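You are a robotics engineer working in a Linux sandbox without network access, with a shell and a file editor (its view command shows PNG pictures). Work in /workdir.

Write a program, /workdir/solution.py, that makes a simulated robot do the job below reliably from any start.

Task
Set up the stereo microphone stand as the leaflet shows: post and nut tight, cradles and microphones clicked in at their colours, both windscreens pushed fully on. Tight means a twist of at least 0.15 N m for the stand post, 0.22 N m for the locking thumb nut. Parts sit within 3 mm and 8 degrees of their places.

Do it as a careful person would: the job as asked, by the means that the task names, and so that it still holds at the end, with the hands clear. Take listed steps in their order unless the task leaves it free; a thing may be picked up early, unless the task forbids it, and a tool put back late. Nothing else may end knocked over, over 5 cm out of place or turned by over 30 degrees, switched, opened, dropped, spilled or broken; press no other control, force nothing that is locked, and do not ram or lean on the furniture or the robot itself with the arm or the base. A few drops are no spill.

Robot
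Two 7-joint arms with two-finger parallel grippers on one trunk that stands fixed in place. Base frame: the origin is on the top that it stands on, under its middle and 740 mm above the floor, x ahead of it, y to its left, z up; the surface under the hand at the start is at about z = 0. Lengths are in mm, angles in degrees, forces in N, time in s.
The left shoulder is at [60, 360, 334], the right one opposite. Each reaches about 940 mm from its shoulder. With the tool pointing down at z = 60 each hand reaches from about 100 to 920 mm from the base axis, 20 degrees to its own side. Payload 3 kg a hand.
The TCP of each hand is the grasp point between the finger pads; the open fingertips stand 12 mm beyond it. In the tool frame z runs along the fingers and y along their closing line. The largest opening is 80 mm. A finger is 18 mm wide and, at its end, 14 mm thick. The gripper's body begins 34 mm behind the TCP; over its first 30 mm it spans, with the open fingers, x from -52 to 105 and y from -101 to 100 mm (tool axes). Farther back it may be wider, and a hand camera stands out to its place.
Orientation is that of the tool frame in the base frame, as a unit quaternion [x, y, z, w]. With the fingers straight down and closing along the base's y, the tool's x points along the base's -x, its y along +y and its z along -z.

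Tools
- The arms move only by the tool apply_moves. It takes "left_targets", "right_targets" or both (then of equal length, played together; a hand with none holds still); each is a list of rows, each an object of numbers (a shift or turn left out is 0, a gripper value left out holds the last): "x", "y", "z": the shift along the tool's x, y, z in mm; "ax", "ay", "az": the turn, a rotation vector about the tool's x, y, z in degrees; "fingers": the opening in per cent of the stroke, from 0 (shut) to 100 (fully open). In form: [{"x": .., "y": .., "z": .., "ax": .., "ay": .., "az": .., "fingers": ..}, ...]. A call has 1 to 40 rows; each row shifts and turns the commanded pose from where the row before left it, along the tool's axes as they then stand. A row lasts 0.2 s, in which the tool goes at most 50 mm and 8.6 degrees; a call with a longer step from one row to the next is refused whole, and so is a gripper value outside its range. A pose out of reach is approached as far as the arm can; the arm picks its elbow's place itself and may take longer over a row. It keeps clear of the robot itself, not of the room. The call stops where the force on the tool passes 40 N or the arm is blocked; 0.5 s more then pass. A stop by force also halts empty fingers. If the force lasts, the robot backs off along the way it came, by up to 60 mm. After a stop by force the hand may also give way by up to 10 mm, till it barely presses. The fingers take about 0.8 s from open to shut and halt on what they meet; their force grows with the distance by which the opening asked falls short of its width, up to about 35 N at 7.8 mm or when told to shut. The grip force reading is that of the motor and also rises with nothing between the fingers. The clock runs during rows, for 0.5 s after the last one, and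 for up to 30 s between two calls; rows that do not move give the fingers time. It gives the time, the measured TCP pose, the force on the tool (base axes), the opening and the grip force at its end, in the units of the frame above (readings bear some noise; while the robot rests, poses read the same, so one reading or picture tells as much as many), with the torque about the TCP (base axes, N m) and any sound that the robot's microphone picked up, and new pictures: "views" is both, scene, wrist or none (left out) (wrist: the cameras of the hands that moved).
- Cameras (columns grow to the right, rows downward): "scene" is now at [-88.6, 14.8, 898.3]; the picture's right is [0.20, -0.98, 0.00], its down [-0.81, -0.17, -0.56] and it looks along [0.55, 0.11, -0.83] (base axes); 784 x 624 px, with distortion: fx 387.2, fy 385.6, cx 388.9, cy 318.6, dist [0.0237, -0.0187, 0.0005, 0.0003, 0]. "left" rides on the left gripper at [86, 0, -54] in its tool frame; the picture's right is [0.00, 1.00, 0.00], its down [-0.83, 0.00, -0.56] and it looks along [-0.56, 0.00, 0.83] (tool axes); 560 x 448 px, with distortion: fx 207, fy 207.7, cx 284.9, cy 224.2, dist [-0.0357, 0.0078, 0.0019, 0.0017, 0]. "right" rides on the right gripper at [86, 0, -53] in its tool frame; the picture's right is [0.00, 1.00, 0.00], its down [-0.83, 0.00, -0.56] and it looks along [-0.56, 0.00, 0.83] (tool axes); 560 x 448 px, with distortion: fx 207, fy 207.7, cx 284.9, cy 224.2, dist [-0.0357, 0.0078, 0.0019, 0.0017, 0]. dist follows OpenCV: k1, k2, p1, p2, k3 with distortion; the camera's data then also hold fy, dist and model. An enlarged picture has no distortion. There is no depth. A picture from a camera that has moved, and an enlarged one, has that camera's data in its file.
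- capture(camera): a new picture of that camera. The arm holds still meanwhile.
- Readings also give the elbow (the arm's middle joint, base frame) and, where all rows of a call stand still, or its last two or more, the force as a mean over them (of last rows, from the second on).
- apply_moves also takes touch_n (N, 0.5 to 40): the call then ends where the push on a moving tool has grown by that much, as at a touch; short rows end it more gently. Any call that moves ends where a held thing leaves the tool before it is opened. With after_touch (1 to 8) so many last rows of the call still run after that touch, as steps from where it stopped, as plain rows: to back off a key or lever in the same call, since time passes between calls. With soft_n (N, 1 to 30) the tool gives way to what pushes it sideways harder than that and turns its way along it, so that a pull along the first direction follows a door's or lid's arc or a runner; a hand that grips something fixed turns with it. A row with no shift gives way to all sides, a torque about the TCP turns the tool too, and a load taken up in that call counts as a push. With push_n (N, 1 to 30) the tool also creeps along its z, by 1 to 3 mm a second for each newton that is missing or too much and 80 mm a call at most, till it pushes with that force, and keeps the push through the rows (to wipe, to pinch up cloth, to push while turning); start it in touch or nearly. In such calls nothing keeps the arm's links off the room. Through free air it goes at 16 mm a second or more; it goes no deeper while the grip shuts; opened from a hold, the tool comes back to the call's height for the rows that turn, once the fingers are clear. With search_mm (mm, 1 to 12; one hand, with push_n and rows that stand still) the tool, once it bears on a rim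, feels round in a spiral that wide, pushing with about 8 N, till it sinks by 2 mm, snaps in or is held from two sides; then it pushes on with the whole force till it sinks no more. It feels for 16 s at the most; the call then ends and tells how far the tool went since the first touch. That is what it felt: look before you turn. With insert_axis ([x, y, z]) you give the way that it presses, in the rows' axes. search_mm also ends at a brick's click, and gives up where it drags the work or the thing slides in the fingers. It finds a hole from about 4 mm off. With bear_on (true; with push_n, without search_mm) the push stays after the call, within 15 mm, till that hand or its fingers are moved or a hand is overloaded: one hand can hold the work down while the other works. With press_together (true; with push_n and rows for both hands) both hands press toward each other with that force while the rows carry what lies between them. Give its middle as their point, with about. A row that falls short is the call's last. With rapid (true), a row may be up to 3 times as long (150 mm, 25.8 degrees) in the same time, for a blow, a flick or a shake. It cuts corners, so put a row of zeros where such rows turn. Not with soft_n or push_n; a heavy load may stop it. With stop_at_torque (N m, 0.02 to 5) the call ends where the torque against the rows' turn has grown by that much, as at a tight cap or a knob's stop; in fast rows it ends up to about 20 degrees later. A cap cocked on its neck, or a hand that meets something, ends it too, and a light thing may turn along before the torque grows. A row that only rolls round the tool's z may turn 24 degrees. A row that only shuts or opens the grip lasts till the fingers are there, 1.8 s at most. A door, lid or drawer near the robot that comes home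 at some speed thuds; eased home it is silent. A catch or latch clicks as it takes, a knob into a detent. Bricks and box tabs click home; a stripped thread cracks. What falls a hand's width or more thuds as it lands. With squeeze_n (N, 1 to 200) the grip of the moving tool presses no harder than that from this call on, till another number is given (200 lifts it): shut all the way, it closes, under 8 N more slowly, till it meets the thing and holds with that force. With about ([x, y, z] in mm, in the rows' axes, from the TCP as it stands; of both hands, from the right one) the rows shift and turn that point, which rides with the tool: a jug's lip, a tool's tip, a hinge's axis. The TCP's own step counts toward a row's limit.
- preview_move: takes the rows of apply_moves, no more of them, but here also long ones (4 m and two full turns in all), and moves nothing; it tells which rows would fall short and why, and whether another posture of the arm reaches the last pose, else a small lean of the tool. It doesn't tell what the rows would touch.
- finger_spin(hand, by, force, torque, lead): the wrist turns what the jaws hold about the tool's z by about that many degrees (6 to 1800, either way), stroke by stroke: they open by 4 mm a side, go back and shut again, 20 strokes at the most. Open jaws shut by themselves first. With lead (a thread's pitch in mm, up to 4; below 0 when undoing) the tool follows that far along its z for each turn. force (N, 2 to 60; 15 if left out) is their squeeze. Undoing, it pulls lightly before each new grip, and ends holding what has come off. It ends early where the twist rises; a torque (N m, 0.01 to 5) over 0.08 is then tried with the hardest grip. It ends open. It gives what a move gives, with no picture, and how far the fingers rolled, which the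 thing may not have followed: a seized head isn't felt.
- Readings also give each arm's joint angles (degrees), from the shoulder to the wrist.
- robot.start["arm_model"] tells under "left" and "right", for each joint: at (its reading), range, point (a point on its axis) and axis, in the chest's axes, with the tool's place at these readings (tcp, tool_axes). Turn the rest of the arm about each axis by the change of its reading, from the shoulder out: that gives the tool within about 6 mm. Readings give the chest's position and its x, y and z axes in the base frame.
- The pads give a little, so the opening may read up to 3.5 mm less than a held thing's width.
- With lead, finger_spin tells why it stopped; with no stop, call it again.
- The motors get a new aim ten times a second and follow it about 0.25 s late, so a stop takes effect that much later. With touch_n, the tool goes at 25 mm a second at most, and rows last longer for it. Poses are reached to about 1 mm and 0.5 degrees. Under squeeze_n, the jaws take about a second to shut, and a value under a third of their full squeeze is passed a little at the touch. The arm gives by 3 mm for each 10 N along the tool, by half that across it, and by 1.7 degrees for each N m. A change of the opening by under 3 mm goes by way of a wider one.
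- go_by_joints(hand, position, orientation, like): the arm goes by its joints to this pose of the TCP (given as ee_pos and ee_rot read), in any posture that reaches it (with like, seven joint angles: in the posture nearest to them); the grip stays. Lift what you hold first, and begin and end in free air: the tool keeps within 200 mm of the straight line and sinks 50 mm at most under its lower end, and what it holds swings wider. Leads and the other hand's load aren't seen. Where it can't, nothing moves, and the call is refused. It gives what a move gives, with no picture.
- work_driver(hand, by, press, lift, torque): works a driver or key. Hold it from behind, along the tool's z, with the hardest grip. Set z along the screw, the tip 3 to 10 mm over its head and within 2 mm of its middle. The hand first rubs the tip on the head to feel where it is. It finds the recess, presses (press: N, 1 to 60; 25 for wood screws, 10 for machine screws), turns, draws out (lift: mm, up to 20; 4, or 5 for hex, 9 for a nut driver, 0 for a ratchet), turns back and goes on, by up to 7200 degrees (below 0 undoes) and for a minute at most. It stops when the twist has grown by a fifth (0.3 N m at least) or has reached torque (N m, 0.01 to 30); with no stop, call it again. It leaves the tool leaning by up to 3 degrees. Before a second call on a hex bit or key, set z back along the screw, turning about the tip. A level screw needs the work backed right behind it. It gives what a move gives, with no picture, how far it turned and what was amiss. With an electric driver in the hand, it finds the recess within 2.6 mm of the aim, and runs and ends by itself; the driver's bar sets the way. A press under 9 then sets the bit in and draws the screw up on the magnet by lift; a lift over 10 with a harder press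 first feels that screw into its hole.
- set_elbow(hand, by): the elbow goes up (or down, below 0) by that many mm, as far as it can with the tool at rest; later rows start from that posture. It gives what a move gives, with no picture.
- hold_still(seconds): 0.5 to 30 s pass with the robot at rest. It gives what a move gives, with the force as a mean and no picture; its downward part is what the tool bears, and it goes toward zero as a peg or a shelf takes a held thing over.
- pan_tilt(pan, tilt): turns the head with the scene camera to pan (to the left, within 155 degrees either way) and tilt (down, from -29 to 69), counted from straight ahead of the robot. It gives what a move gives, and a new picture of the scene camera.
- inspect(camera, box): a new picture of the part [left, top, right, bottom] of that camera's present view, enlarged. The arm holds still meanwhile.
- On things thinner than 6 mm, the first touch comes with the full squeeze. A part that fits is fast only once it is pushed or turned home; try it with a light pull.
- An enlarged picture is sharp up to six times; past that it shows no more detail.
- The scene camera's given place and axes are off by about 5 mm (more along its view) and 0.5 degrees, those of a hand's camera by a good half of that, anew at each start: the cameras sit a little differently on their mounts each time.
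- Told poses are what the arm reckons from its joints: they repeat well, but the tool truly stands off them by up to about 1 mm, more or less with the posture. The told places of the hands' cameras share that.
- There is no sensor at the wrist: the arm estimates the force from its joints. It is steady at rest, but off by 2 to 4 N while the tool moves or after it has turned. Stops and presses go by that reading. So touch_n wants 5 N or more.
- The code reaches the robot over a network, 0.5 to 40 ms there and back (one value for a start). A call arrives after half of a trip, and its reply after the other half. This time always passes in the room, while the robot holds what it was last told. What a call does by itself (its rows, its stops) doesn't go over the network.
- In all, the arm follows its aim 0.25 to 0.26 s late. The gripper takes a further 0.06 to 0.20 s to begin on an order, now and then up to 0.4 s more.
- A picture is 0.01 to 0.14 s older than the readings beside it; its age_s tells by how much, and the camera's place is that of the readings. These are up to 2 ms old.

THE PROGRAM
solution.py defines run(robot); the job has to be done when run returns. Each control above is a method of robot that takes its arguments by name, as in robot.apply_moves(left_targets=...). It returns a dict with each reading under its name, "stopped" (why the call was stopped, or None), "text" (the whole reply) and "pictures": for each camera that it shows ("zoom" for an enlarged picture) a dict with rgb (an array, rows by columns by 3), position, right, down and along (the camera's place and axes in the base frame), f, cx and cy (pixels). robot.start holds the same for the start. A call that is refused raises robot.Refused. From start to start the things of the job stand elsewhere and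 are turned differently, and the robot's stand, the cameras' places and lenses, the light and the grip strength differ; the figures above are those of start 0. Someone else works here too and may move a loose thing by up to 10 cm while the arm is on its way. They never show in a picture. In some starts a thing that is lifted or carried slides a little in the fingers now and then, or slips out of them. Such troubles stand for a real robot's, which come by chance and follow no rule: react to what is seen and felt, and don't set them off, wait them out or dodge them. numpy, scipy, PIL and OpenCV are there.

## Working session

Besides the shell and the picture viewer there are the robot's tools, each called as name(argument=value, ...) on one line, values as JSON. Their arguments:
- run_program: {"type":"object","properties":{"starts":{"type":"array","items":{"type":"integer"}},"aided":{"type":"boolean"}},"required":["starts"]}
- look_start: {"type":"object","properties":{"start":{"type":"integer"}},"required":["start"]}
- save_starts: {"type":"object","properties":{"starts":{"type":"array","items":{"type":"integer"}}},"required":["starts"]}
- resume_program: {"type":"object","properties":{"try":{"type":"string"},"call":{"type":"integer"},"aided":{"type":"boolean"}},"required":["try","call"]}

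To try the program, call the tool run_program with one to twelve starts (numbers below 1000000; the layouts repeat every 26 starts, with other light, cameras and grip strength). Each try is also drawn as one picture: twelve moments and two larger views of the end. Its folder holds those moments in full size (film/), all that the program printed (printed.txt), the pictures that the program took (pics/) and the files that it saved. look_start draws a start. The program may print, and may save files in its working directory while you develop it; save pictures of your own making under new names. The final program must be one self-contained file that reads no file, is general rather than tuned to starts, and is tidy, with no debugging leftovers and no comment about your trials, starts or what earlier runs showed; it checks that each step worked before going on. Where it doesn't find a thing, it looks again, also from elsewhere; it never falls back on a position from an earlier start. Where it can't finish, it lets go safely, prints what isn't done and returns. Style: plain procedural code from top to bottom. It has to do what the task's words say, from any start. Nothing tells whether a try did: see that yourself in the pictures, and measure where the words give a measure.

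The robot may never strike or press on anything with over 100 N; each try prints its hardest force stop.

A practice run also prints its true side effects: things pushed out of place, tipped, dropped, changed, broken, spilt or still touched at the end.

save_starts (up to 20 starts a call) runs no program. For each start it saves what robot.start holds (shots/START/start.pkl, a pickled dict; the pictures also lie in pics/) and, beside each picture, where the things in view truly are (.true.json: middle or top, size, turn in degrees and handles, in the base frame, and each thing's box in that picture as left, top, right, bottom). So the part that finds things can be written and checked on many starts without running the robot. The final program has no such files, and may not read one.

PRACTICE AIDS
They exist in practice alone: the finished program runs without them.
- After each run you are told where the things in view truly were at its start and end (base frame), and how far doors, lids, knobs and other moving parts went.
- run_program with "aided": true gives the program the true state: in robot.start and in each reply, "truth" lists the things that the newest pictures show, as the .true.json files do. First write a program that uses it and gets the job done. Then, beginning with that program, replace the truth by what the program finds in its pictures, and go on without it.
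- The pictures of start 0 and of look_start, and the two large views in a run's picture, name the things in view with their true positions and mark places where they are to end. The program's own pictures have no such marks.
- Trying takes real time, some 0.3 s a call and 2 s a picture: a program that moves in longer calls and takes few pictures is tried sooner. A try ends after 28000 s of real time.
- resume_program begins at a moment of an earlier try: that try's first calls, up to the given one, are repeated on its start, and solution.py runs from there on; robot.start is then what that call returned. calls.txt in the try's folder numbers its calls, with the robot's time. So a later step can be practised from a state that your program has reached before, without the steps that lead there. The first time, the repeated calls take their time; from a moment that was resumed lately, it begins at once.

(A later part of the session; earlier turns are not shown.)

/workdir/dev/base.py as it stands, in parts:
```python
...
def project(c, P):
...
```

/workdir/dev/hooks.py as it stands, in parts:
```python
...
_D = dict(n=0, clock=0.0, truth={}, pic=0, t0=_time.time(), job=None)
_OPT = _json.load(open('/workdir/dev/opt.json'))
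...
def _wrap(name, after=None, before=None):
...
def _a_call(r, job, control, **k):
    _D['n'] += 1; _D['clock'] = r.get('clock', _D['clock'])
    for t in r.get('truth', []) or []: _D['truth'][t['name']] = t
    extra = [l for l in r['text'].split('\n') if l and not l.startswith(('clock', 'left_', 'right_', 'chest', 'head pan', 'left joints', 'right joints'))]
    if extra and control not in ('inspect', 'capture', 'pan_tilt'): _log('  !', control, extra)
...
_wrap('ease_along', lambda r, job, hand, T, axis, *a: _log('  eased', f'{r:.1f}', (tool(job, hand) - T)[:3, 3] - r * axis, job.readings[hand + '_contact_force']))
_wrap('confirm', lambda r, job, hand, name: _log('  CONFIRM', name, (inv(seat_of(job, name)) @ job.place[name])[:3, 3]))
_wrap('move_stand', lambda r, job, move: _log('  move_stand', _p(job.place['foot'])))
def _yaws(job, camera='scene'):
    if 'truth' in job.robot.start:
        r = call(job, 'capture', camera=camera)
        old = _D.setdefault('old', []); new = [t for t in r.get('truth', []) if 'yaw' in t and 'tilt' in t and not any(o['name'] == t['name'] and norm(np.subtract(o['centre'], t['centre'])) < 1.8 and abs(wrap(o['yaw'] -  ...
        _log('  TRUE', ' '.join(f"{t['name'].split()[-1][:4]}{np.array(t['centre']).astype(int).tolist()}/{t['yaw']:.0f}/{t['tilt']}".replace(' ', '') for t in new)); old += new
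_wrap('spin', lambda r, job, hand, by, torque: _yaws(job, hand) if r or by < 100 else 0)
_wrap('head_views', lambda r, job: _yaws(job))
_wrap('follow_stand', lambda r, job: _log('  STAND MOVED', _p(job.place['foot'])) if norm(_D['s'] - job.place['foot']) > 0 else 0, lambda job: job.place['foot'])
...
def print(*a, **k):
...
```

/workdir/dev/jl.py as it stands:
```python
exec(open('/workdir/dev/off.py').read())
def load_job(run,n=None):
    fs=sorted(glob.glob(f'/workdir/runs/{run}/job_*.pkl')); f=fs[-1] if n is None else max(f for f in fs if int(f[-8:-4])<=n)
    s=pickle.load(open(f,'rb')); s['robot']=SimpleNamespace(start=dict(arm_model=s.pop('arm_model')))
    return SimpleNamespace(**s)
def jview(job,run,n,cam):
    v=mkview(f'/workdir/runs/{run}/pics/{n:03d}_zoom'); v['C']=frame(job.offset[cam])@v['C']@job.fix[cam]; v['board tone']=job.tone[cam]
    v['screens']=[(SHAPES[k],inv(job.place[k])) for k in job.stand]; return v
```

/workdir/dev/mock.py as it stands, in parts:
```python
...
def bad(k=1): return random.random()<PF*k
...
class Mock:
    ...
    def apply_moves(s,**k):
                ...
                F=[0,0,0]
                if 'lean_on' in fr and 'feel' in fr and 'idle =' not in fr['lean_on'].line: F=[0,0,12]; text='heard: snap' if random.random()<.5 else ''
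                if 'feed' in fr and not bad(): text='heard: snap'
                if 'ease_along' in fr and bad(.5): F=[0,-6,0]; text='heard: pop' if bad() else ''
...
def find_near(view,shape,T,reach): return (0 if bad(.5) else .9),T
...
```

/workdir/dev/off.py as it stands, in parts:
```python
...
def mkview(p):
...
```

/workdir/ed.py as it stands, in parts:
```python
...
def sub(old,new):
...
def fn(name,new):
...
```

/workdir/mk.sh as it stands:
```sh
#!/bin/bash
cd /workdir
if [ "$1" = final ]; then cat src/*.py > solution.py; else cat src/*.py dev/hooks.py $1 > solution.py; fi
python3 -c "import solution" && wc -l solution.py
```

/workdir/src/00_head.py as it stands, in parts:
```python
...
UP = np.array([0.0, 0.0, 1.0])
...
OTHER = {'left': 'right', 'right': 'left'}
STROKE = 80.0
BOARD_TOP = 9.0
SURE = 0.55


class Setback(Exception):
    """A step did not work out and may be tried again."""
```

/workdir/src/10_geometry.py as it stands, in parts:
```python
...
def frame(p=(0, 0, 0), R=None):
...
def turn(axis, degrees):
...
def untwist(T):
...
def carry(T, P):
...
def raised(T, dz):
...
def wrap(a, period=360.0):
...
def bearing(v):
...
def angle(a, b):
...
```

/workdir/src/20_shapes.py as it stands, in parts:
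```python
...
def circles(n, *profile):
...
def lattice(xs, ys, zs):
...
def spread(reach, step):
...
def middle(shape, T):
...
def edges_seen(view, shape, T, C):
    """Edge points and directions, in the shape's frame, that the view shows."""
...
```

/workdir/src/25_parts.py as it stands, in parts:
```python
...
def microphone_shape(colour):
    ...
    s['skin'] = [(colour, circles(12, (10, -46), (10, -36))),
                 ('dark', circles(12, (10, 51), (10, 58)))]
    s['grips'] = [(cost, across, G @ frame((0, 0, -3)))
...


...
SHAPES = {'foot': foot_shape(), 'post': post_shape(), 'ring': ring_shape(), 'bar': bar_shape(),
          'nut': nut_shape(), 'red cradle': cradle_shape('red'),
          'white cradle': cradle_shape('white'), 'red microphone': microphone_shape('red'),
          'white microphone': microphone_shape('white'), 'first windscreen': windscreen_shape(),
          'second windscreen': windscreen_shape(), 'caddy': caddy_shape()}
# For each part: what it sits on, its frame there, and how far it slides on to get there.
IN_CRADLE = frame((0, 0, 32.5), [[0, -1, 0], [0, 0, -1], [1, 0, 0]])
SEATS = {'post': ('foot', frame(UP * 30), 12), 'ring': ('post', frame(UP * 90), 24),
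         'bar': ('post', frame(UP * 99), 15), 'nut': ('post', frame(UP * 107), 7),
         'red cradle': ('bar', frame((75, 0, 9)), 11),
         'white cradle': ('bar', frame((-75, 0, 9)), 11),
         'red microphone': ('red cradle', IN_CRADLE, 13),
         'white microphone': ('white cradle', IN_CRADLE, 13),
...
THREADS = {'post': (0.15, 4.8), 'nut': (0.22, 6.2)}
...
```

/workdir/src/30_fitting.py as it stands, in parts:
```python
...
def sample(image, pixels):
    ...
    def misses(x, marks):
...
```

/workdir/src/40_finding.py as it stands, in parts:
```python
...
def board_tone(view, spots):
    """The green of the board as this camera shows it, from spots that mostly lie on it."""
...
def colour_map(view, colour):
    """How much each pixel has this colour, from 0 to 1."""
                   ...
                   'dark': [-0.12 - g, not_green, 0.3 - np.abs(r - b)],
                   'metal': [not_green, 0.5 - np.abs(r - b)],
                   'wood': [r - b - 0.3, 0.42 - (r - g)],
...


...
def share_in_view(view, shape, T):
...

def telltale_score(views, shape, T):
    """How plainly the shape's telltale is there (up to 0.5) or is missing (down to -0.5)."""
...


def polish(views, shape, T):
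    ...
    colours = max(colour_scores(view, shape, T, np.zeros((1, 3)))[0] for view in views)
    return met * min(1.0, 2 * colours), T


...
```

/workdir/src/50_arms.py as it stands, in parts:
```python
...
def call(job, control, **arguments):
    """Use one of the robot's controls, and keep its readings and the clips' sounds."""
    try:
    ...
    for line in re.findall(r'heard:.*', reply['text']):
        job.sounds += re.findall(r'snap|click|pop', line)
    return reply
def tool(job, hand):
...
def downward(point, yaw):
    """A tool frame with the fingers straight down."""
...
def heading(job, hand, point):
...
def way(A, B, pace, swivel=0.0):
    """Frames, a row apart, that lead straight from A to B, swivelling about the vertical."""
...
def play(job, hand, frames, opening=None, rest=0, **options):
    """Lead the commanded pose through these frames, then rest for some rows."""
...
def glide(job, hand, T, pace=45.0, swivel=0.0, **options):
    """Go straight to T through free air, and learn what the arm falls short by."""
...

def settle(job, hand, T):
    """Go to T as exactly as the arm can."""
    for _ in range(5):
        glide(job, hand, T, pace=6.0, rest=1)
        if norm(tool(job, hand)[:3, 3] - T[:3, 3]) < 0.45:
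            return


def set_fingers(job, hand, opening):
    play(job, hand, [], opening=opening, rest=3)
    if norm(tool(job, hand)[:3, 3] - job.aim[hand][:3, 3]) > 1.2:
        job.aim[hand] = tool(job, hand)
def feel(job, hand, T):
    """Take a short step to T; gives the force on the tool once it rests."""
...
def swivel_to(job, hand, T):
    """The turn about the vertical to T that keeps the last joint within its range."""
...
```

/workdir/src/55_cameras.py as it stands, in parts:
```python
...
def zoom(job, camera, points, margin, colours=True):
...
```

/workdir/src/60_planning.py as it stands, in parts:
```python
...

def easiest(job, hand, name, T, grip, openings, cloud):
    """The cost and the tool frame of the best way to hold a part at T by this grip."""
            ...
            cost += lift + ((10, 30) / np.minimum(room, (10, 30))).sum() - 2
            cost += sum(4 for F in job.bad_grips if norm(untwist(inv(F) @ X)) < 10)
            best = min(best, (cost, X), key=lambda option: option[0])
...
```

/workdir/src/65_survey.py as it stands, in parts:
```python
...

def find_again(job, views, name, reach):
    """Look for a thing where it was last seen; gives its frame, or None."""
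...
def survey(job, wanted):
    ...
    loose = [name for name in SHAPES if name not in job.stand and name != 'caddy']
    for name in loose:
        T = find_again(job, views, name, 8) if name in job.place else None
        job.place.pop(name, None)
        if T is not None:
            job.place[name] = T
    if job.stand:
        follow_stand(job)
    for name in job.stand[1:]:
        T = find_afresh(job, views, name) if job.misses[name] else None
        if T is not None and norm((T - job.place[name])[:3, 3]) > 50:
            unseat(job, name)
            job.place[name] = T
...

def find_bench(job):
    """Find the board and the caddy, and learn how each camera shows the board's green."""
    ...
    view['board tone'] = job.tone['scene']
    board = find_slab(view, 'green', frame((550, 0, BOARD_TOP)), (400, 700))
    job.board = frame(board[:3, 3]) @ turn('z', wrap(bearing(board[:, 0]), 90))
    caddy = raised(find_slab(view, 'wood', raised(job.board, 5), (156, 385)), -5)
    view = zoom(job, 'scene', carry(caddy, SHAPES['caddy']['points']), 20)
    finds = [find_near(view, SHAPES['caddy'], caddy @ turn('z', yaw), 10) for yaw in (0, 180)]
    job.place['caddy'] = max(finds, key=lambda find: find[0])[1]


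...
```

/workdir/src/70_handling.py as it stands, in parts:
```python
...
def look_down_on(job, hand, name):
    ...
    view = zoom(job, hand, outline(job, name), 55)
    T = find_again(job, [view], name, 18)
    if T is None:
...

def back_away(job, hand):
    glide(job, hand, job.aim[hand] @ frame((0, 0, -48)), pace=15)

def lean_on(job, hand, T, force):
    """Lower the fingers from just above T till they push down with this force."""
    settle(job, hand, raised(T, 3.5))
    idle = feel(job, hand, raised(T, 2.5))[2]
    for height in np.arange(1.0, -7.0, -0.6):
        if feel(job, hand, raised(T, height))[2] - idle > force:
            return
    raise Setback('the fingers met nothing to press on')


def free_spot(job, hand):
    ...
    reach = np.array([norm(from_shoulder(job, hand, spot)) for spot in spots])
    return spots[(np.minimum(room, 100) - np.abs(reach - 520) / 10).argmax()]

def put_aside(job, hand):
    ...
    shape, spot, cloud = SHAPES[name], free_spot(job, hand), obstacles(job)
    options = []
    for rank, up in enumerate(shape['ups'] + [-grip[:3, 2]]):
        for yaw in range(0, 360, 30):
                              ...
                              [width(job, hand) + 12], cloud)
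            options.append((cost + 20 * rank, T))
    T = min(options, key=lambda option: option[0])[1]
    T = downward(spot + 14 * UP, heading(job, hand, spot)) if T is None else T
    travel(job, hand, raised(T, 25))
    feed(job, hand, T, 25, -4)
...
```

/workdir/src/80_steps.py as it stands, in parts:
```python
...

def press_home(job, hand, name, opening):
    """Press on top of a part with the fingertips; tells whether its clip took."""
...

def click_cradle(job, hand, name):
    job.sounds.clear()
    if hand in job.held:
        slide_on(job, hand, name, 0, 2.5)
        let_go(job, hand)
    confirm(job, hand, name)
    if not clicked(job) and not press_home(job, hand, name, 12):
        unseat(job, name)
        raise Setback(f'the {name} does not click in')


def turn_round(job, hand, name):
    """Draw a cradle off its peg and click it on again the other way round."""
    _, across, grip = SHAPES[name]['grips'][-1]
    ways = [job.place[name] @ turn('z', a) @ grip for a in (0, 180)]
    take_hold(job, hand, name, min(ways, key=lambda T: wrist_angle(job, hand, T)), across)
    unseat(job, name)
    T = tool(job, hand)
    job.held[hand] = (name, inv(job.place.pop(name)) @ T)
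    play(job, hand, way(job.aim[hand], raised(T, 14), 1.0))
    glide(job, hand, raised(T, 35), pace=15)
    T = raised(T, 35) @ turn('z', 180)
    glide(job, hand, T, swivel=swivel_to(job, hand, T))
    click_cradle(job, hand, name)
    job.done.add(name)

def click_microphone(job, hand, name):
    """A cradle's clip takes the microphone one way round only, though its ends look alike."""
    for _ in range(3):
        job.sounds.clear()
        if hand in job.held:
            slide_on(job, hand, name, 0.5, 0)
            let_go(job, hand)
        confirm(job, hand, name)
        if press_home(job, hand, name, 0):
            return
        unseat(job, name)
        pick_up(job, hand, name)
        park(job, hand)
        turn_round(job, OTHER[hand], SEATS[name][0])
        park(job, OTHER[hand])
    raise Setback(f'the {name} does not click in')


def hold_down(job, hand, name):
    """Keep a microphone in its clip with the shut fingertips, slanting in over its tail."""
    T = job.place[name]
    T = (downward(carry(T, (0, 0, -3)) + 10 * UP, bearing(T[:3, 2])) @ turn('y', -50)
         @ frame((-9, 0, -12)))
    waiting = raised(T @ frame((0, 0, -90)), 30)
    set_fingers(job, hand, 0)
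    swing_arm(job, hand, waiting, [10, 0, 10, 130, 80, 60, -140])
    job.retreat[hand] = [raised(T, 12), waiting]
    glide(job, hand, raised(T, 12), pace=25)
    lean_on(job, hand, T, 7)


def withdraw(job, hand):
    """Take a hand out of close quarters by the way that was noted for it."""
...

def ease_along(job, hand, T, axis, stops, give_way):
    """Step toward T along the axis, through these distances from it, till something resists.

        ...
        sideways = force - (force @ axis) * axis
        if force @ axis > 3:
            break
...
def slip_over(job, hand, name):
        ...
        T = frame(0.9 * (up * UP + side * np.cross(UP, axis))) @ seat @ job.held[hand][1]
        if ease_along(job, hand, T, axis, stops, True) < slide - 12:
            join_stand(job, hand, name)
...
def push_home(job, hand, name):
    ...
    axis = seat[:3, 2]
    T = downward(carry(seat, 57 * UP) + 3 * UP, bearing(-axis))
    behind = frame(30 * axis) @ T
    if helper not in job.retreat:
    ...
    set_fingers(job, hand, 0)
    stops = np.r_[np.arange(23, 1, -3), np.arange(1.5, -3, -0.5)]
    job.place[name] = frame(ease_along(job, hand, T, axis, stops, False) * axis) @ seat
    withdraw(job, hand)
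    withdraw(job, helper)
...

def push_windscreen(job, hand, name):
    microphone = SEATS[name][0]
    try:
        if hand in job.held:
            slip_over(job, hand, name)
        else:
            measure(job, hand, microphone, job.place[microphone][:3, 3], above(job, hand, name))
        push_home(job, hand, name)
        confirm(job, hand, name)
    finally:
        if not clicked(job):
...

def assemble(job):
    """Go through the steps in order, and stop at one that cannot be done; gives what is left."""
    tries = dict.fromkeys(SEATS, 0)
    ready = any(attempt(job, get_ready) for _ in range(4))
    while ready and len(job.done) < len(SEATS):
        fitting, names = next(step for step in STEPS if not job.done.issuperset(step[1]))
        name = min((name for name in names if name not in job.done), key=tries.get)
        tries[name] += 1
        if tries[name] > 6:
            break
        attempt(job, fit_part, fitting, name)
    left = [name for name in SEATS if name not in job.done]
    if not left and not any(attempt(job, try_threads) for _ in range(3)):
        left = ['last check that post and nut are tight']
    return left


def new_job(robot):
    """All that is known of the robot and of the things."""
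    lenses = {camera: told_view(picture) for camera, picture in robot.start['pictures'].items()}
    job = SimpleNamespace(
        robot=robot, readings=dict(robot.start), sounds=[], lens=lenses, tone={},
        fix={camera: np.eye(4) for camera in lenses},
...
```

```bash
cd /workdir; python3 - <<'E'
import json,glob,numpy as np
base={'microphone stand foot','damping ring','stereo bar','foam windscreen','stand post','locking thumb nut','microphone cradle','white banded microphone','red banded microphone','bar rest','microphone caddy','microphone project board','microphone stand leaflet'}
for s in range(26):
    f=glob.glob(f'/workdir/shots/{s}/**/*scene*.true.json',recursive=True)[0]
    t=json.load(open(f)); t=t if isinstance(t,list) else t.get('things',t)
    d={x['name']:x for x in t}; b=d['microphone project board']; bc=np.array(b.get('centre',b.get('top')))
    rel=lambda x:(np.array(x.get('centre',x.get('top')))-bc*(1,1,0)).round().astype(int).tolist()
    print(s,bc.round()[:2],'foot',rel(d['microphone stand foot'])[:2],[(x['name'],rel(x),[round(v) for v in x['size']]) for x in t if x['name'] not in base])
print(d['microphone caddy'],d['bar rest'])
E
grep -E "=====|heard|Setback" runs/028_start56/log.txt | sed -n '5,45p' | cut -c1-100
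```

```text
0 [503.  70.] foot [24, 0] [('green patch plug', [-132, -441, 7], [14, 14, 68]), ('green patch plug', [-132, -489, 7], [14, 14, 68])]
1 [565.  56.] foot [-81, -16] []
2 [503.  70.] foot [-59, -1] [('green patch plug', [-132, -441, 7], [14, 14, 68])]
3 [509.  16.] foot [-68, -3] [('green patch plug', [-138, -437, 7], [14, 14, 68])]
4 [504.  52.] foot [-2, 15] [('green patch plug', [-133, -423, 7], [14, 14, 68])]
5 [503. -30.] foot [-48, 34] [('green patch plug', [-132, -441, 7], [14, 14, 68]), ('green patch plug', [-132, -489, 7], [14, 14, 68])]
6 [503. -30.] foot [-35, 0] [('green patch plug', [-132, -441, 7], [14, 14, 68]), ('green patch plug', [-132, -489, 7], [14, 14, 68])]
7 [513.  85.] foot [4, -18] [('green patch plug', [-142, -456, 7], [14, 14, 68])]
8 [503.  70.] foot [-35, 0] [('green patch plug', [-132, -441, 7], [14, 14, 68])]
9 [512.  16.] foot [-38, 28] [('green patch plug', [-141, -437, 7], [14, 14, 68])]
10 [506.  73.] foot [-35, 0] [('green patch plug', [-135, -444, 7], [14, 14, 68]), ('green patch plug', [-135, -492, 7], [14, 14, 68])]
11 [503. -30.] foot [43, -14] [('green patch plug', [-132, -441, 7], [14, 14, 68]), ('green patch plug', [-132, -489, 7], [14, 14, 68])]
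12 [557.  36.] foot [-35, -1] [('green patch plug', [-136, -457, 7], [14, 14, 68])]
13 [553.  70.] foot [-35, 0] [('green patch plug', [-132, -441, 7], [14, 14, 68]), ('green patch plug', [-132, -489, 7], [14, 14, 68])]
14 [553.  70.] foot [85, 0] [('green patch plug', [-132, -441, 7], [14, 14, 68]), ('green patch plug', [-132, -489, 7], [14, 14, 68])]
15 [503.  70.] foot [-69, 30] [('green patch plug', [-132, -441, 7], [14, 14, 68])]
16 [461. -13.] foot [65, 17] [('green patch plug', [-140, -458, 7], [14, 14, 68]), ('green patch plug', [-140, -506, 7], [14, 14, 68])]
17 [511.  -9.] foot [10, 6] [('green patch plug', [-140, -462, 7], [14, 14, 68])]
18 [453. -30.] foot [-42, 10] [('green patch plug', [-132, -441, 7], [14, 14, 68]), ('green patch plug', [-132, -489, 7], [14, 14, 68])]
[193 475s] ===== red cradle real 1340
[231 517s]   ! apply_moves ['heard: snap']
[237 522s] ===== white cradle real 1462
[269 558s]   ! apply_moves ['heard: snap']
[275 563s] ===== red microphone real 1565
[291 583s] >>> Setback: the red microphone cannot be put on as it is held.
[310 613s] ===== white microphone real 1667
[404 734s]   ! apply_moves ['heard: pop']
[423 756s]   ! apply_moves ['heard: snap']
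[464 802s]   ! apply_moves ['heard: snap']
[468 807s] ===== red microphone real 2090
[565 940s]   ! apply_moves ['heard: pop']
[584 966s]   ! apply_moves ['heard: snap']
[670 1084s]   ! apply_moves ['heard: pop']
[686 1108s]   ! apply_moves ['heard: snap']
[766 1220s]   ! apply_moves ['heard: pop']
[781 1243s]   ! apply_moves ['heard: snap']
[788 1254s] >>> Setback: the red microphone does not click in.
[803 1274s] ===== red microphone real 2878
[816 1286s]   ! apply_moves ['heard: pop']
[902 1401s]   ! apply_moves ['heard: pop']
[917 1423s]   ! apply_moves ['heard: snap']
[974 1496s] >>> Setback: the fingers met nothing to press on.
[978 1504s] ===== red microphone real 3304
[1039 1589s]   ! apply_moves ['heard: pop']
[1057 1614s]   ! apply_moves ['heard: snap']
[1140 1728s]   ! apply_moves ['heard: pop']
[1156 1752s]   ! apply_moves ['heard: snap']
[1241 1868s]   ! apply_moves ['heard: pop']
[1260 1894s]   ! apply_moves ['heard: snap']
[1267 1905s] >>> Setback: the red microphone does not click in.
[1283 1929s] ===== red microphone real 4142
[1373 2049s]   ! apply_moves ['heard: pop']
[1392 2075s]   ! apply_moves ['heard: snap']
[1476 2192s]   ! apply_moves ['heard: pop']
[1517 2246s] >>> Setback: the fingers met nothing to press on.
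[1535 2274s] ===== red cradle real 4729
[1563 2304s] >>> Setback: the fingers met nothing to press on.
[1567 2311s] ===== red cradle real 4761
[1596 2342s] >>> Setback: the fingers met nothing to press on.
[1600 2351s] ===== red cradle real 4795Traceback (most recent call last):
  File "<stdin>", line 6, in <module>
KeyError: 'microphone project board'
```

```bash
cd /workdir; python3 - <<'E'
import json,glob,numpy as np
o=[]
for s in range(26):
    f=glob.glob(f'/workdir/shots/{s}/**/*scene*.true.json',recursive=True)[0]
    t=json.load(open(f)); t=t if isinstance(t,list) else t.get('things',t)
    o.append([round(x['yaw']) for x in t if 'cradle' in x['name']])
print(o)
print([x for x in t if 'caddy' in x['name'] or 'rest' in x['name']])
E
cat > /tmp/e1.py <<'E'
from ed import *
fn('find_slab','''
def find_slab(view, colour, area, reach, half, yaws):
    """The frame, within reach of `area`, at which a rectangle holds the most of this colour."""
    xs, ys, near = spread(reach[0], 4), spread(reach[1], 4), spread(norm(half) + 20, 4)
    spots = lattice(xs, ys, 0)
    pixels = project(view, carry(area, spots)).reshape(len(xs), len(ys), 2)
    shade = sample(colour_map(view, colour), pixels)[..., 0]
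    finds = []
    for yaw in yaws:
        beyond = (np.abs(carry(turn('z', -yaw), lattice(near, near, 0))[:, :2]) - half).max(1)
        stencil = np.float32(2 * (beyond < 0) - (beyond < 12)).reshape(len(near), -1)
        scores = cv2.filter2D(shade, -1, stencil, borderType=cv2.BORDER_CONSTANT)
        finds.append((scores.max(), area @ frame(spots[scores.argmax()]) @ turn('z', yaw)))
    return max(finds, key=lambda find: find[0])[1]
''')
sub('''    board = find_slab(view, 'green', frame((550, 0, BOARD_TOP)), (400, 700))
    job.board = frame(board[:3, 3]) @ turn('z', wrap(bearing(board[:, 0]), 90))
    caddy = raised(find_slab(view, 'wood', raised(job.board, 5), (156, 385)), -5)
    view = zoom(job, 'scene', carry(caddy, SHAPES['caddy']['points']), 20)
    finds = [find_near(view, SHAPES['caddy'], caddy @ turn('z', yaw), 10) for yaw in (0, 180)]
    job.place['caddy'] = max(finds, key=lambda find: find[0])[1]
''','''    job.board = find_slab(view, 'green', frame((550, 0, BOARD_TOP)), (400, 700), (165, 400),
                          spread(12, 1.5))
    find_caddy(job)
''')
sub('''def find_bench(job):''','''def find_caddy(job):
    view = zoom(job, 'scene', carry(job.board, lattice((-165, 165), (-400, 400), 0)), 0)
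    T = find_slab(view, 'wood', raised(job.board, 5), (156, 385), (130, 100), spread(90, 4))
    view = zoom(job, 'scene', carry(T, SHAPES['caddy']['points']), 20)
    finds = [find_near(view, SHAPES['caddy'], raised(T, -5) @ turn('z', a), 12) for a in (0, 180)]
    job.place['caddy'] = max(finds, key=lambda find: find[0])[1]


def find_bench(job):''')
E
PYTHONPATH=/workdir python3 /tmp/e1.py
cat > dev/tslab.py <<'E'
exec(open('/workdir/dev/jl.py').read())
wr=lattice(np.arange(350,700,10),spread(400,10),BOARD_TOP)
def test(v,tb,tc):
    v['board tone']=board_tone(v,wr); t=time.time()
    B=find_slab(v,'green',frame((550,0,9)),(400,700),(165,400),spread(12,1.5))
    C=find_slab(v,'wood',raised(B,5),(156,385),(130,100),spread(90,4))
    return f"{(B[:2,3]-tb).round().astype(int)}{bearing(B[:,0]):.0f} {(C[:2,3]-tc).round().astype(int)}{bearing(C[:,0]):.0f}"
TB={}
o=[]
for s in range(26):
    st=pickle.load(open(f'shots/{s}/start.pkl','rb'))
    t=sum([json.load(open(f)) if isinstance(json.load(open(f)),list) else json.load(open(f))['things'] for f in glob.glob(f'/workdir/shots/{s}/**/*.true.json',recursive=True)],[])
    d={x['name']:np.array(x.get('centre',x.get('top')))[:2] for x in t}
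    tb=d.get('microphone project board',d.get('microphone caddy',np.zeros(2))+(20,220)); TB[s]=tb
    o.append(f'{s}: '+test(mkview(st['pictures']['scene']),tb,tb-(20,220)))
for s in range(53,61):
    job=load_job(f'028_start{s}'); o.append(f'{s}: '+test(dict(job.lens['scene']),TB[s%26],TB[s%26]-(20,220)))
print(' | '.join(o))
E
time python3 dev/tslab.py
```

```text
[[-60, -38], [-67, 125], [-142, 90], [24, 90], [179, 164], [15, -11], [110, 43], [-109, 156], [54, 111], [56, -104], [-39, 129], [-40, -110], [-17, 38], [76, -112], [41, -1], [131, 90], [-64, 53], [-20, 86], [84, -101], [126, 61], [-34, -156], [109, -22], [178, 152], [90, -97], [56, 65], [90, -164]]
[{'name': 'bar rest', 'centre': [456.0, 212.0, 15.0], 'size': [112.0, 50.0, 12.0], 'yaw': 90.0, 'tilt': 0, 'foot_top_z': [9.0, 21.0], 'box': [267, 348, 313, 371]}, {'name': 'microphone caddy', 'centre': [538.0, -238.0, 19.0], 'size': [200.0, 260.0, 19.0], 'yaw': 90.0, 'tilt': 0, 'foot_top_z': [9.0, 28.0], 'box': [417, 284, 508, 367]}]
0: [-5 10]0 [-5 10]0 | 1: [-23   0]0 [-19   4]0 | 2: [-5 -2]0 [-5  2]0 | 3: [-7 12]0 [ 1 16]0 | 4: [2 0]0 [-2 -4]0 | 5: [-13  -2]0 [-5 10]0 | 6: [3 2]0 [7 6]0 | 7: [ 5 -9]0 [ 5 -5]0 | 8: [ 3 -2]0 [3 2]0 | 9: [-10   4]0 [-10   8]0 | 10: [-8  3]-2 [-14   4]-2 | 11: [ 7 10]0 [ 3 10]0 | 12: [9 4]2 [11  3]2 | 13: [-11  -6]0 [-11   2]0 | 14: [-3  2]0 [-7  2]0 | 15: [ -5 -14]0 [ -5 -14]0 | 16: [-3  5]2 [-1  4]2 | 17: [ 3 -3]0 [-1 -3]0 | 18: [-7  6]0 [-3  6]0 | 19: [-11   4]0 [-7  8]0 | 20: [-1 -2]0 [3 2]0 | 21: [-1  2]0 [3 2]0 | 22: [  7 -10]0 [ 3 -6]0 | 23: [-7 10]0 [-3 14]0 | 24: [-9  7]0 [-9  7]0 | 25: [ 2 -6]0 [ 2 -6]0 | 53: [5 0]0 [5 0]0 | 54: [7 2]0 [11  6]0 | 55: [-15  -8]0 [-15   0]0 | 56: [-6 -4]0 [-6 -4]0 | 57: [3 6]0 [ 7 10]0 | 58: [11 -6]0 [11 -2]0 | 59: [-15   7]0 [-15   7]0 |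 60: [7 6]0 [3 6]0
real	0m8.023s
user	0m11.325s
sys	0m0.312s
```

```bash
cd /workdir; cat > /tmp/e2.py <<'E'
from ed import *
# finding
sub("""                   'metal': [not_green""","""                   'grey': [0.25 - g, not_green, 0.4 - np.abs(r - b)],
                   'metal': [not_green""")
sub("('dark', circles(12, (10, 51), (10, 58)))","('grey', circles(12, (10, 51), (10, 58)))")
sub('''def telltale_score(''','''def share_unscreened(view, shape, T):
    """How much of the shape's edges is behind nothing else that is known."""
    seen, whole = (len(edges_seen(v, shape, T, v['C'])[0]) for v in (view, dict(view, screens=[])))
    return seen / max(whole, 1)


def telltale_score(''')
sub('''    return met * min(1.0, 2 * colours), T''','''    plain = max(share_unscreened(view, shape, T) for view in views)
    return met * min(1.0, 2 * colours) * min(1.0, 0.3 + plain), T''')
fn('find_again','''
def find_again(job, view, name, reach):
    """Look for a thing where it was last seen; gives its frame, or None."""
    sure, T = find_near(view, SHAPES[name], job.place[name], reach)
    unmoved = norm(middle(SHAPES[name], T) - middle(SHAPES[name], job.place[name])) < 3
    return T if sure > SURE - 0.1 * unmoved else None
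''')
sub('''    for name in loose:
        T = find_again(job, views, name, 8) if name in job.place else None
        job.place.pop(name, None)
        if T is not None:
            job.place[name] = T
    if job.stand:''','''    for name in set(loose) & set(job.place):
        view = max(views, key=lambda view: share_in_view(view, SHAPES[name], job.place[name]))
        if share_unscreened(view, SHAPES[name], job.place[name]) > 0.5:
            job.place[name] = find_again(job, view, name, 8)
            if job.place[name] is None:
                del job.place[name]
    if job.stand:''')
sub("find_again(job, [view], name, 18)","find_again(job, view, name, 18)")
sub("IN_CRADLE = frame((0, 0, 32.5)","IN_CRADLE = frame((0, -0.7, 32.5)")
# arms
sub('''and keep its readings and the clips' sounds."""''','''keep its readings, and count the clips by their sounds."""''')
sub("""        job.sounds += re.findall(r'snap|click|pop', line)""","""        job.clips += line.count('snap') - line.count('pop')""")
sub("sounds=[], ","clips=0, ")
fn('settle','''
def settle(job, hand, T):
    """Go to T as exactly as the arm can."""
    for _ in range(5):
        glide(job, hand, T, pace=6.0, rest=1)
        if norm(job.readings[hand + '_contact_force']) > 15:
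            job.aim[hand] = tool(job, hand)
            raise Setback(f'the {hand} hand has met something')
        if norm(tool(job, hand)[:3, 3] - T[:3, 3]) < 0.45:
            return
''')
# planning
sub('''def easiest(''','''def forearm_gap(job, hand, T):
    """The room between the stand and the forearm's thick end, which lies across the wrist."""
    wrist = carry(T, (0, 0, -207))
    end = frame(wrist) @ turn('z', heading(job, hand, wrist)) @ frame((-88, 0, 0))
    P = carry(inv(end), np.vstack([outline(job, name)[::9] for name in job.stand]))
    return norm(P - np.clip(P, (0, -80, 0), (0, 80, 0)), axis=1).min() - 55


def turns_about(job, hand, T):
    """Whether the hand is already at T, but facing the other way."""
    move = untwist(inv(job.aim[hand]) @ T)
    return norm(move[:3]) < 70 and norm(move[3:]) > 150


def easiest(''')
sub('''            cost += sum(4 for F''','''            cost += max(0.0, 15 - forearm_gap(job, hand, X)) / 2 + 40 * turns_about(job, hand, X)
            cost += sum(4 for F''')
# handling
fn('lean_on','''
def lean_on(job, hand, T, force):
    """Lower the fingers from just above T till they push down with this force or a clip takes."""
    settle(job, hand, raised(T, 3.5))
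    idle, clips = feel(job, hand, raised(T, 2.5))[2], job.clips
    for height in np.arange(1.0, -10.0, -0.8):
        if feel(job, hand, raised(T, height))[2] - idle > force or job.clips > clips:
            return
    raise Setback('the fingers met nothing to press on')
''')
sub('''def back_away(''','''def take_off(job, hand, name, T, across):
    """Lift a part off the stand again, gripping it at about T."""
    take_hold(job, hand, name, T, across)
    unseat(job, name)
    T = tool(job, hand)
    job.held[hand] = (name, inv(job.place.pop(name)) @ T)
    play(job, hand, way(job.aim[hand], raised(T, 14), 1.0))
    glide(job, hand, raised(T, 35), pace=15)


def back_away(''')
sub('''    return spots[(np.minimum(room, 100) - np.abs(reach - 520) / 10).argmax()]''','''    clear = np.array([forearm_gap(job, hand, downward(spot, 0)) > 40 for spot in spots])
    return spots[(np.minimum(room, 100) - np.abs(reach - 520) / 10 + 30 * clear).argmax()]''')
# steps
fn('confirm','''
def misfit(job, hand, name):
    """Look how many mm a part of the stand sits off its place; a tilt counts as well."""
    base = SEATS[name][0]
    station = above(job, hand, name)
    if name.endswith(('microphone', 'windscreen')):
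        views = close_views(job, hand, np.vstack([outline(job, name), outline(job, base)]), station)
        for part in (base, name):
            job.place[part] = locate(job, views, part, middle(SHAPES[part], job.place[part]))
    else:
        measure(job, hand, name, station[:3, 3] - 55 * UP, station)
    off = inv(seat_of(job, name)) @ job.place[name]
    return max(norm(off[:3, 3]), angle(off[:3, 2], UP) / 2)


def confirm(job, hand, name):
    off = misfit(job, hand, name)
    if off > IN_PLACE:
        if name not in THREADS and 'windscreen' not in name:
            unseat(job, name)
        raise Setback(f'the {name} sits {off:.1f} mm off its place')
''')
sub("SURE = 0.55\n","SURE = 0.55\nIN_PLACE = 2.5\n")
fn('clicked','''
def new_clips(job):
    """How many more clips are shut than the finished parts account for."""
    return job.clips - sum(name.endswith(('cradle', 'microphone')) for name in job.done)
''')
fn('press_home','''
def press_home(job, hand, name):
    """Press on top of a cradle or a microphone with the fingertips."""
    T = raised(above(job, hand, name), -28)
    glide(job, hand, raised(T, 20), pace=20, opening=12 * ('cradle' in name), rest=2)
    lean_on(job, hand, T, 8.5)
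    play(job, hand, way(job.aim[hand], raised(T, 5), 3))
    glide(job, hand, raised(T, 25), pace=15, opening=STROKE)
''')
fn('click_cradle','''
def click_cradle(job, hand, name):
    if hand in job.held:
        slide_on(job, hand, name, 0, 2.5)
        let_go(job, hand)
    confirm(job, hand, name)
    if new_clips(job) < 1:
        press_home(job, hand, name)
    if new_clips(job) < 1:
        unseat(job, name)
        raise Setback(f'the {name} does not click in')
''')
fn('turn_round','''
def turn_round(job, hand, name):
    """Draw a cradle off its peg and click it on again the other way round."""
    ways = [(job.place[name] @ turn('z', a) @ grip, across) for a in (0, 180)
            for _, across, grip in SHAPES[name]['grips'] if angle(grip[:3, 2], -UP) < 1]
    T, across = min(ways, key=lambda way: strain(job, hand, way[0]) - way[1]
                    + strain(job, hand, way[0] @ turn('z', 180)))
    take_off(job, hand, name, T, across)
    T = job.aim[hand] @ turn('z', 180)
    glide(job, hand, T, swivel=swivel_to(job, hand, T))
    click_cradle(job, hand, name)
    job.done.add(name)
''')
fn('click_microphone','''
def click_microphone(job, hand, name):
    """A cradle's clip takes the microphone one way round only, though its ends look alike."""
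    for _ in range(3):
        if hand in job.held:
            slide_on(job, hand, name, 0.5, 0)
            let_go(job, hand)
        if new_clips(job) < 1:
            confirm(job, hand, name)
            press_home(job, hand, name)
        if new_clips(job) > 0 and misfit(job, hand, name) < IN_PLACE:
            return
        P = job.place[name]
        ways = [downward(carry(P, -30 * UP) + 3 * UP, bearing(P[:3, 2]) + a) for a in (0, 180)]
        take_off(job, hand, name, min(ways, key=lambda T: strain(job, hand, T)), 20)
        park(job, hand)
        turn_round(job, OTHER[hand], SEATS[name][0])
        park(job, OTHER[hand])
    raise Setback(f'the {name} does not click in')


def mend_clips(job):
    """Press the clips home again after one was heard to let go."""
    survey(job, 'foot')
    hand = nearest_hand(job, job.place['foot'][:3, 3])
    for name in ('red microphone', 'white microphone'):
        name = name if name in job.stand else SEATS[name][0]
        if name in job.stand and new_clips(job) < 0:
            confirm(job, hand, name)
            press_home(job, hand, name)
    job.clips -= min(0, new_clips(job))
''')
sub("def ease_along(job, hand, T, axis, stops, give_way):","def ease_along(job, hand, T, axis, stops, most, give_way):")
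sub("through these distances from it, till something resists.","through these distances from it, with `most` N at most.")
sub("if force @ axis > 3:","if force @ axis > most:")
sub("ease_along(job, hand, T, axis, stops, True)","ease_along(job, hand, T, axis, stops, 3, True)")
sub("""    T = downward(carry(seat, 57 * UP) + 3 * UP, bearing(-axis))
""","""    T = (downward(carry(seat, 48 * UP) - 3 * UP, bearing(-axis)) @ turn('y', -6)
         @ frame((9, 0, -12)))
""")
sub("""    stops = np.r_[np.arange(23, 1, -3), np.arange(1.5, -3, -0.5)]
    job.place[name] = frame(ease_along(job, hand, T, axis, stops, False) * axis) @ seat
""","""    left = 21
    for most in (4.5, 5.5, 6.5, 7.5):
        stops = np.r_[np.arange(left + 2, 2, -2.5), np.arange(1.5, -3, -0.7)]
        left = ease_along(job, hand, T, axis, stops, most, False)
        if left < 0.3:
            break
    job.place[name] = frame(max(left, 0) * axis) @ seat
""")
fn('push_windscreen','''
def push_windscreen(job, hand, name):
    microphone = SEATS[name][0]
    if hand in job.held:
        slip_over(job, hand, name)
    else:
        measure(job, hand, microphone, job.place[microphone][:3, 3], above(job, hand, name))
    push_home(job, hand, name)
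    confirm(job, hand, name)
''')
fn('assemble','''
def assemble(job):
    """Go through the steps in order, and stop at one that cannot be done; gives what is left."""
    tries = dict.fromkeys([*SEATS, 'clips', 'threads'], 0)
    ready = any(attempt(job, get_ready) for _ in range(4))
    while ready and max(tries.values()) < 7:
        steps = [step for step in STEPS if not job.done.issuperset(step[1])]
        if new_clips(job) < 0:
            tries['clips'] += 1
            attempt(job, mend_clips)
        elif steps:
            fitting, names = steps[0]
            name = min((name for name in names if name not in job.done), key=tries.get)
            tries[name] += not attempt(job, fit_part, fitting, name)
        elif attempt(job, try_threads) and new_clips(job) >= 0:
            return []
        else:
            tries['threads'] += 2
    return [name for name in SEATS if name not in job.done] or ['last check of threads and clips']
''')
sub("_wrap('confirm', lambda r, job, hand, name:","_wrap('misfit', lambda r, job, hand, name:")
sub("""        r = call(job, 'capture', camera=camera)
        old = _D.setdefault('old', []); new = [t for t in r.get('truth', []) if""","""        seen = list({(t['name'], str(t.get('centre'))): t for l in _D['seen'][-3:] for t in l}.values())
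        old = _D.setdefault('old', []); new = [t for t in seen if""")
sub("""    for t in r.get('truth', []) or []: _D['truth'][t['name']] = t
""","""    if r.get('pictures'): _D.setdefault('seen', []).append(r.get('truth') or [])
""")
sub("""_wrap('spin', lambda r, job, hand, by, torque: _yaws(job, hand) if r or by < 100 else 0)
""","")
sub("""'left joints', 'right joints'))]""","""'left joints', 'right joints', 'stops so far'))]""")
E
PYTHONPATH=/workdir python3 /tmp/e2.py; grep -hE " close [a-z ]+ 1 " runs/028_*/log.txt | awk -F' d ' '{split($1,a," "); gsub(/[\[\]]/,"",$2); n=split($2,d," "); m=0; for(i=1;i<=6;i++){v=d[i]<0?-d[i]:d[i]; if(v>m)m=v}; if(m>2) print a[1],a[4],a[5],$2}' | head -20; grep -B4 "cannot be put on" runs/028_start5[56]/log.txt | cut -c18-170 | head -12
```

```text
[273 white cradle -0.5  0.5 -0.1 -0.   2.1  0.4 0.1s
[226 red cradle -3.6 -0.3 -4.3 -0.1  7.2  0.1 0.1s
[254 red cradle  3.8 -0.8 -2.9 -0.1  2.1 -0.1 0.1s
[99 ring 1 -0.8  0.2  2.9  0.   0.3 -0.  0.1s
[249 white cradle -2.   0.  -3.8 -0.2  9.5  0.4 0.1s
log.txt-[318 628s]   near red microphone 0.93 [ 618.1 -336.9   17.2] z[0.31 0.95 0.02] xb-108.6 moved [-3.5  1.6  7.1]
log.txt-[318 628s]   plan red microphone right 62.6 [ 618.1 -337.    22.3] z[ 0.01  0.02 -1.  ] xb-108.2 (40, 20) 0.8s
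log.txt-[320 631s]   plan red microphone right 61.4 [ 617.9 -336.6   22.3] z[-0.   -0.01 -1.  ] xb-108.6 (40, 20) 0.7s
log.txt-[327 641s]   closed 18.7 [-0.52 -0.04  0.16 -0.15  0.06 -0.17] [-0.1, -0.8, 0.3]
log.txt:[328 642s] >>> Setback: the red microphone cannot be put on as it is held.

log.txt-[284 571s]   near red microphone 0.95 [ 564.3 -342.2   16.9] z[0.45 0.89 0.02] xb-116.6 moved [-6.9  3.9  7.1]
log.txt-[284 571s]   plan red microphone right 62.8 [ 564.3 -342.3   22.3] z[ 0.01  0.01 -1.  ] xb-116.7 (40, 20) 0.9s
log.txt-[286 575s]   plan red microphone right 61.1 [ 564.1 -341.8   22.2] z[-0. -0. -1.] xb-116.9 (40, 20) 0.7s
log.txt-[290 582s]   closed 19.0 [ 0.13 -0.31  0.17  0.06 -0.15  0.3 ] [-0.6, -0.4, 0.9]
log.txt:[291 583s] >>> Setback: the red microphone cannot be put on as it is held.
```

```bash
cd /workdir; cat > /tmp/e3.py <<'E'
from ed import *
sub("""            options.append((cost + 20 * rank, T))
    T = min(options, key=lambda option: option[0])[1]
    T = downward(spot + 14 * UP, heading(job, hand, spot)) if T is None else T
""","""            if T is not None:
                other_way = min(10, strain(job, hand, T @ turn('z', 180)))
                options.append((cost + other_way + 20 * rank, T))
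    T = min(options, key=lambda option: option[0])[1]
""")
sub("""    options = []
    for rank, up in""","""    options = [(np.inf, downward(spot + 14 * UP, heading(job, hand, spot)))]
    for rank, up in""")
sub("""    _D['n'] += 1; _D['clock']""","""    assert _time.time() - _D['t0'] < _OPT.get('limit', 5000), 'dev time limit'
    _D['n'] += 1; _D['clock']""")
E
PYTHONPATH=/workdir python3 /tmp/e3.py
python3 - <<'E'
s=open('/workdir/dev/mock.py').read()
s=s.replace("""F=[0,0,12]; text='heard: snap' if random.random()<.5 else ''""","""F=[0,0,12]; text='heard: snap' if random.random()<.5 and 'press_home' in fr else ''""")
s=s.replace("""if 'feed' in fr and not bad(): text='heard: snap'""","""if 'feed' in fr and 'click_cradle' in fr and new_clips(job)<1 and not bad(): text='heard: snap'
                if 'take_off' in fr and 'play(' in fr['take_off'].line and new_clips(job)>0: text='heard: pop'""")
open('/workdir/dev/mock.py','w').write(s)
E
nproc; for a in "1 0" "2 0.05" "3 0.1" "4 0.15"; do (timeout 550 python3 dev/mock.py $a > /tmp/mock_${a// /_}.txt 2>&1 &) ; done; sleep 150; for f in /tmp/mock_[1-4]_*.txt; do echo $f $(grep -c Setback $f); tail -n 2 $f; done
```

```text
2
/tmp/mock_1_0.txt 13
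Not done: first windscreen, second windscreen.
calls 1136
/tmp/mock_2_0.05.txt 15
Not done: first windscreen, second windscreen.
calls 1034
/tmp/mock_3_0.1.txt 14
Not done: first windscreen, second windscreen.
calls 1028
/tmp/mock_4_0.15.txt 20
Not done: first windscreen, second windscreen.
calls 1072
```

```bash
cd /workdir; cat /tmp/mock_[1-4]_*.txt | grep Setback | sort | uniq -c | sort -rn | head -5
```

```text
     38 Setback: the fingers met nothing to press on.
      6 Setback: the fingers did not close on the part alone.
      4 Setback: the white microphone is not seen in its place.
      2 Setback: the second windscreen is not where it was.
      2 Setback: the second windscreen has moved.
```

```bash
cd /workdir; sed -i "s/'idle =' not in/'idle, clips =' not in/" dev/mock.py; for a in "1 0" "3 0.1"; do (timeout 550 python3 dev/mock.py $a > /tmp/mock_${a// /_}.txt 2>&1 &) ; done; sleep 75; for f in /tmp/mock_[13]_*.txt; do echo $f $(grep -c Setback $f); tail -n 2 $f; done; ./mk.sh; df -h /workdir | tail -1; du -sh runs
```

```text
/tmp/mock_1_0.txt 1
The stand is set up.
calls 729
/tmp/mock_3_0.1.txt 9
Not done: bar, white microphone, first windscreen, second windscreen.
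calls 622
1905 solution.py
/dev/vda        252G  4.2G   77G   6% /
2.7G	runs
```

```bash
cd /workdir; cat > /tmp/e4.py <<'E'
from ed import *
sub("""    for name in job.stand[1:]:
        T = find_afresh(job, views, name) if job.misses[name] else None
""","""    for name in job.stand[1:]:
        captive = name in job.done and SEATS[name][0] in ('foot', 'post')
        T = find_afresh(job, views, name) if job.misses[name] and not captive else None
""")
E
PYTHONPATH=/workdir python3 /tmp/e4.py; cat /tmp/mock_1_0.txt | grep Setb; ./mk.sh
```

```text
Setback: the white microphone does not click in.
1906 solution.py
```

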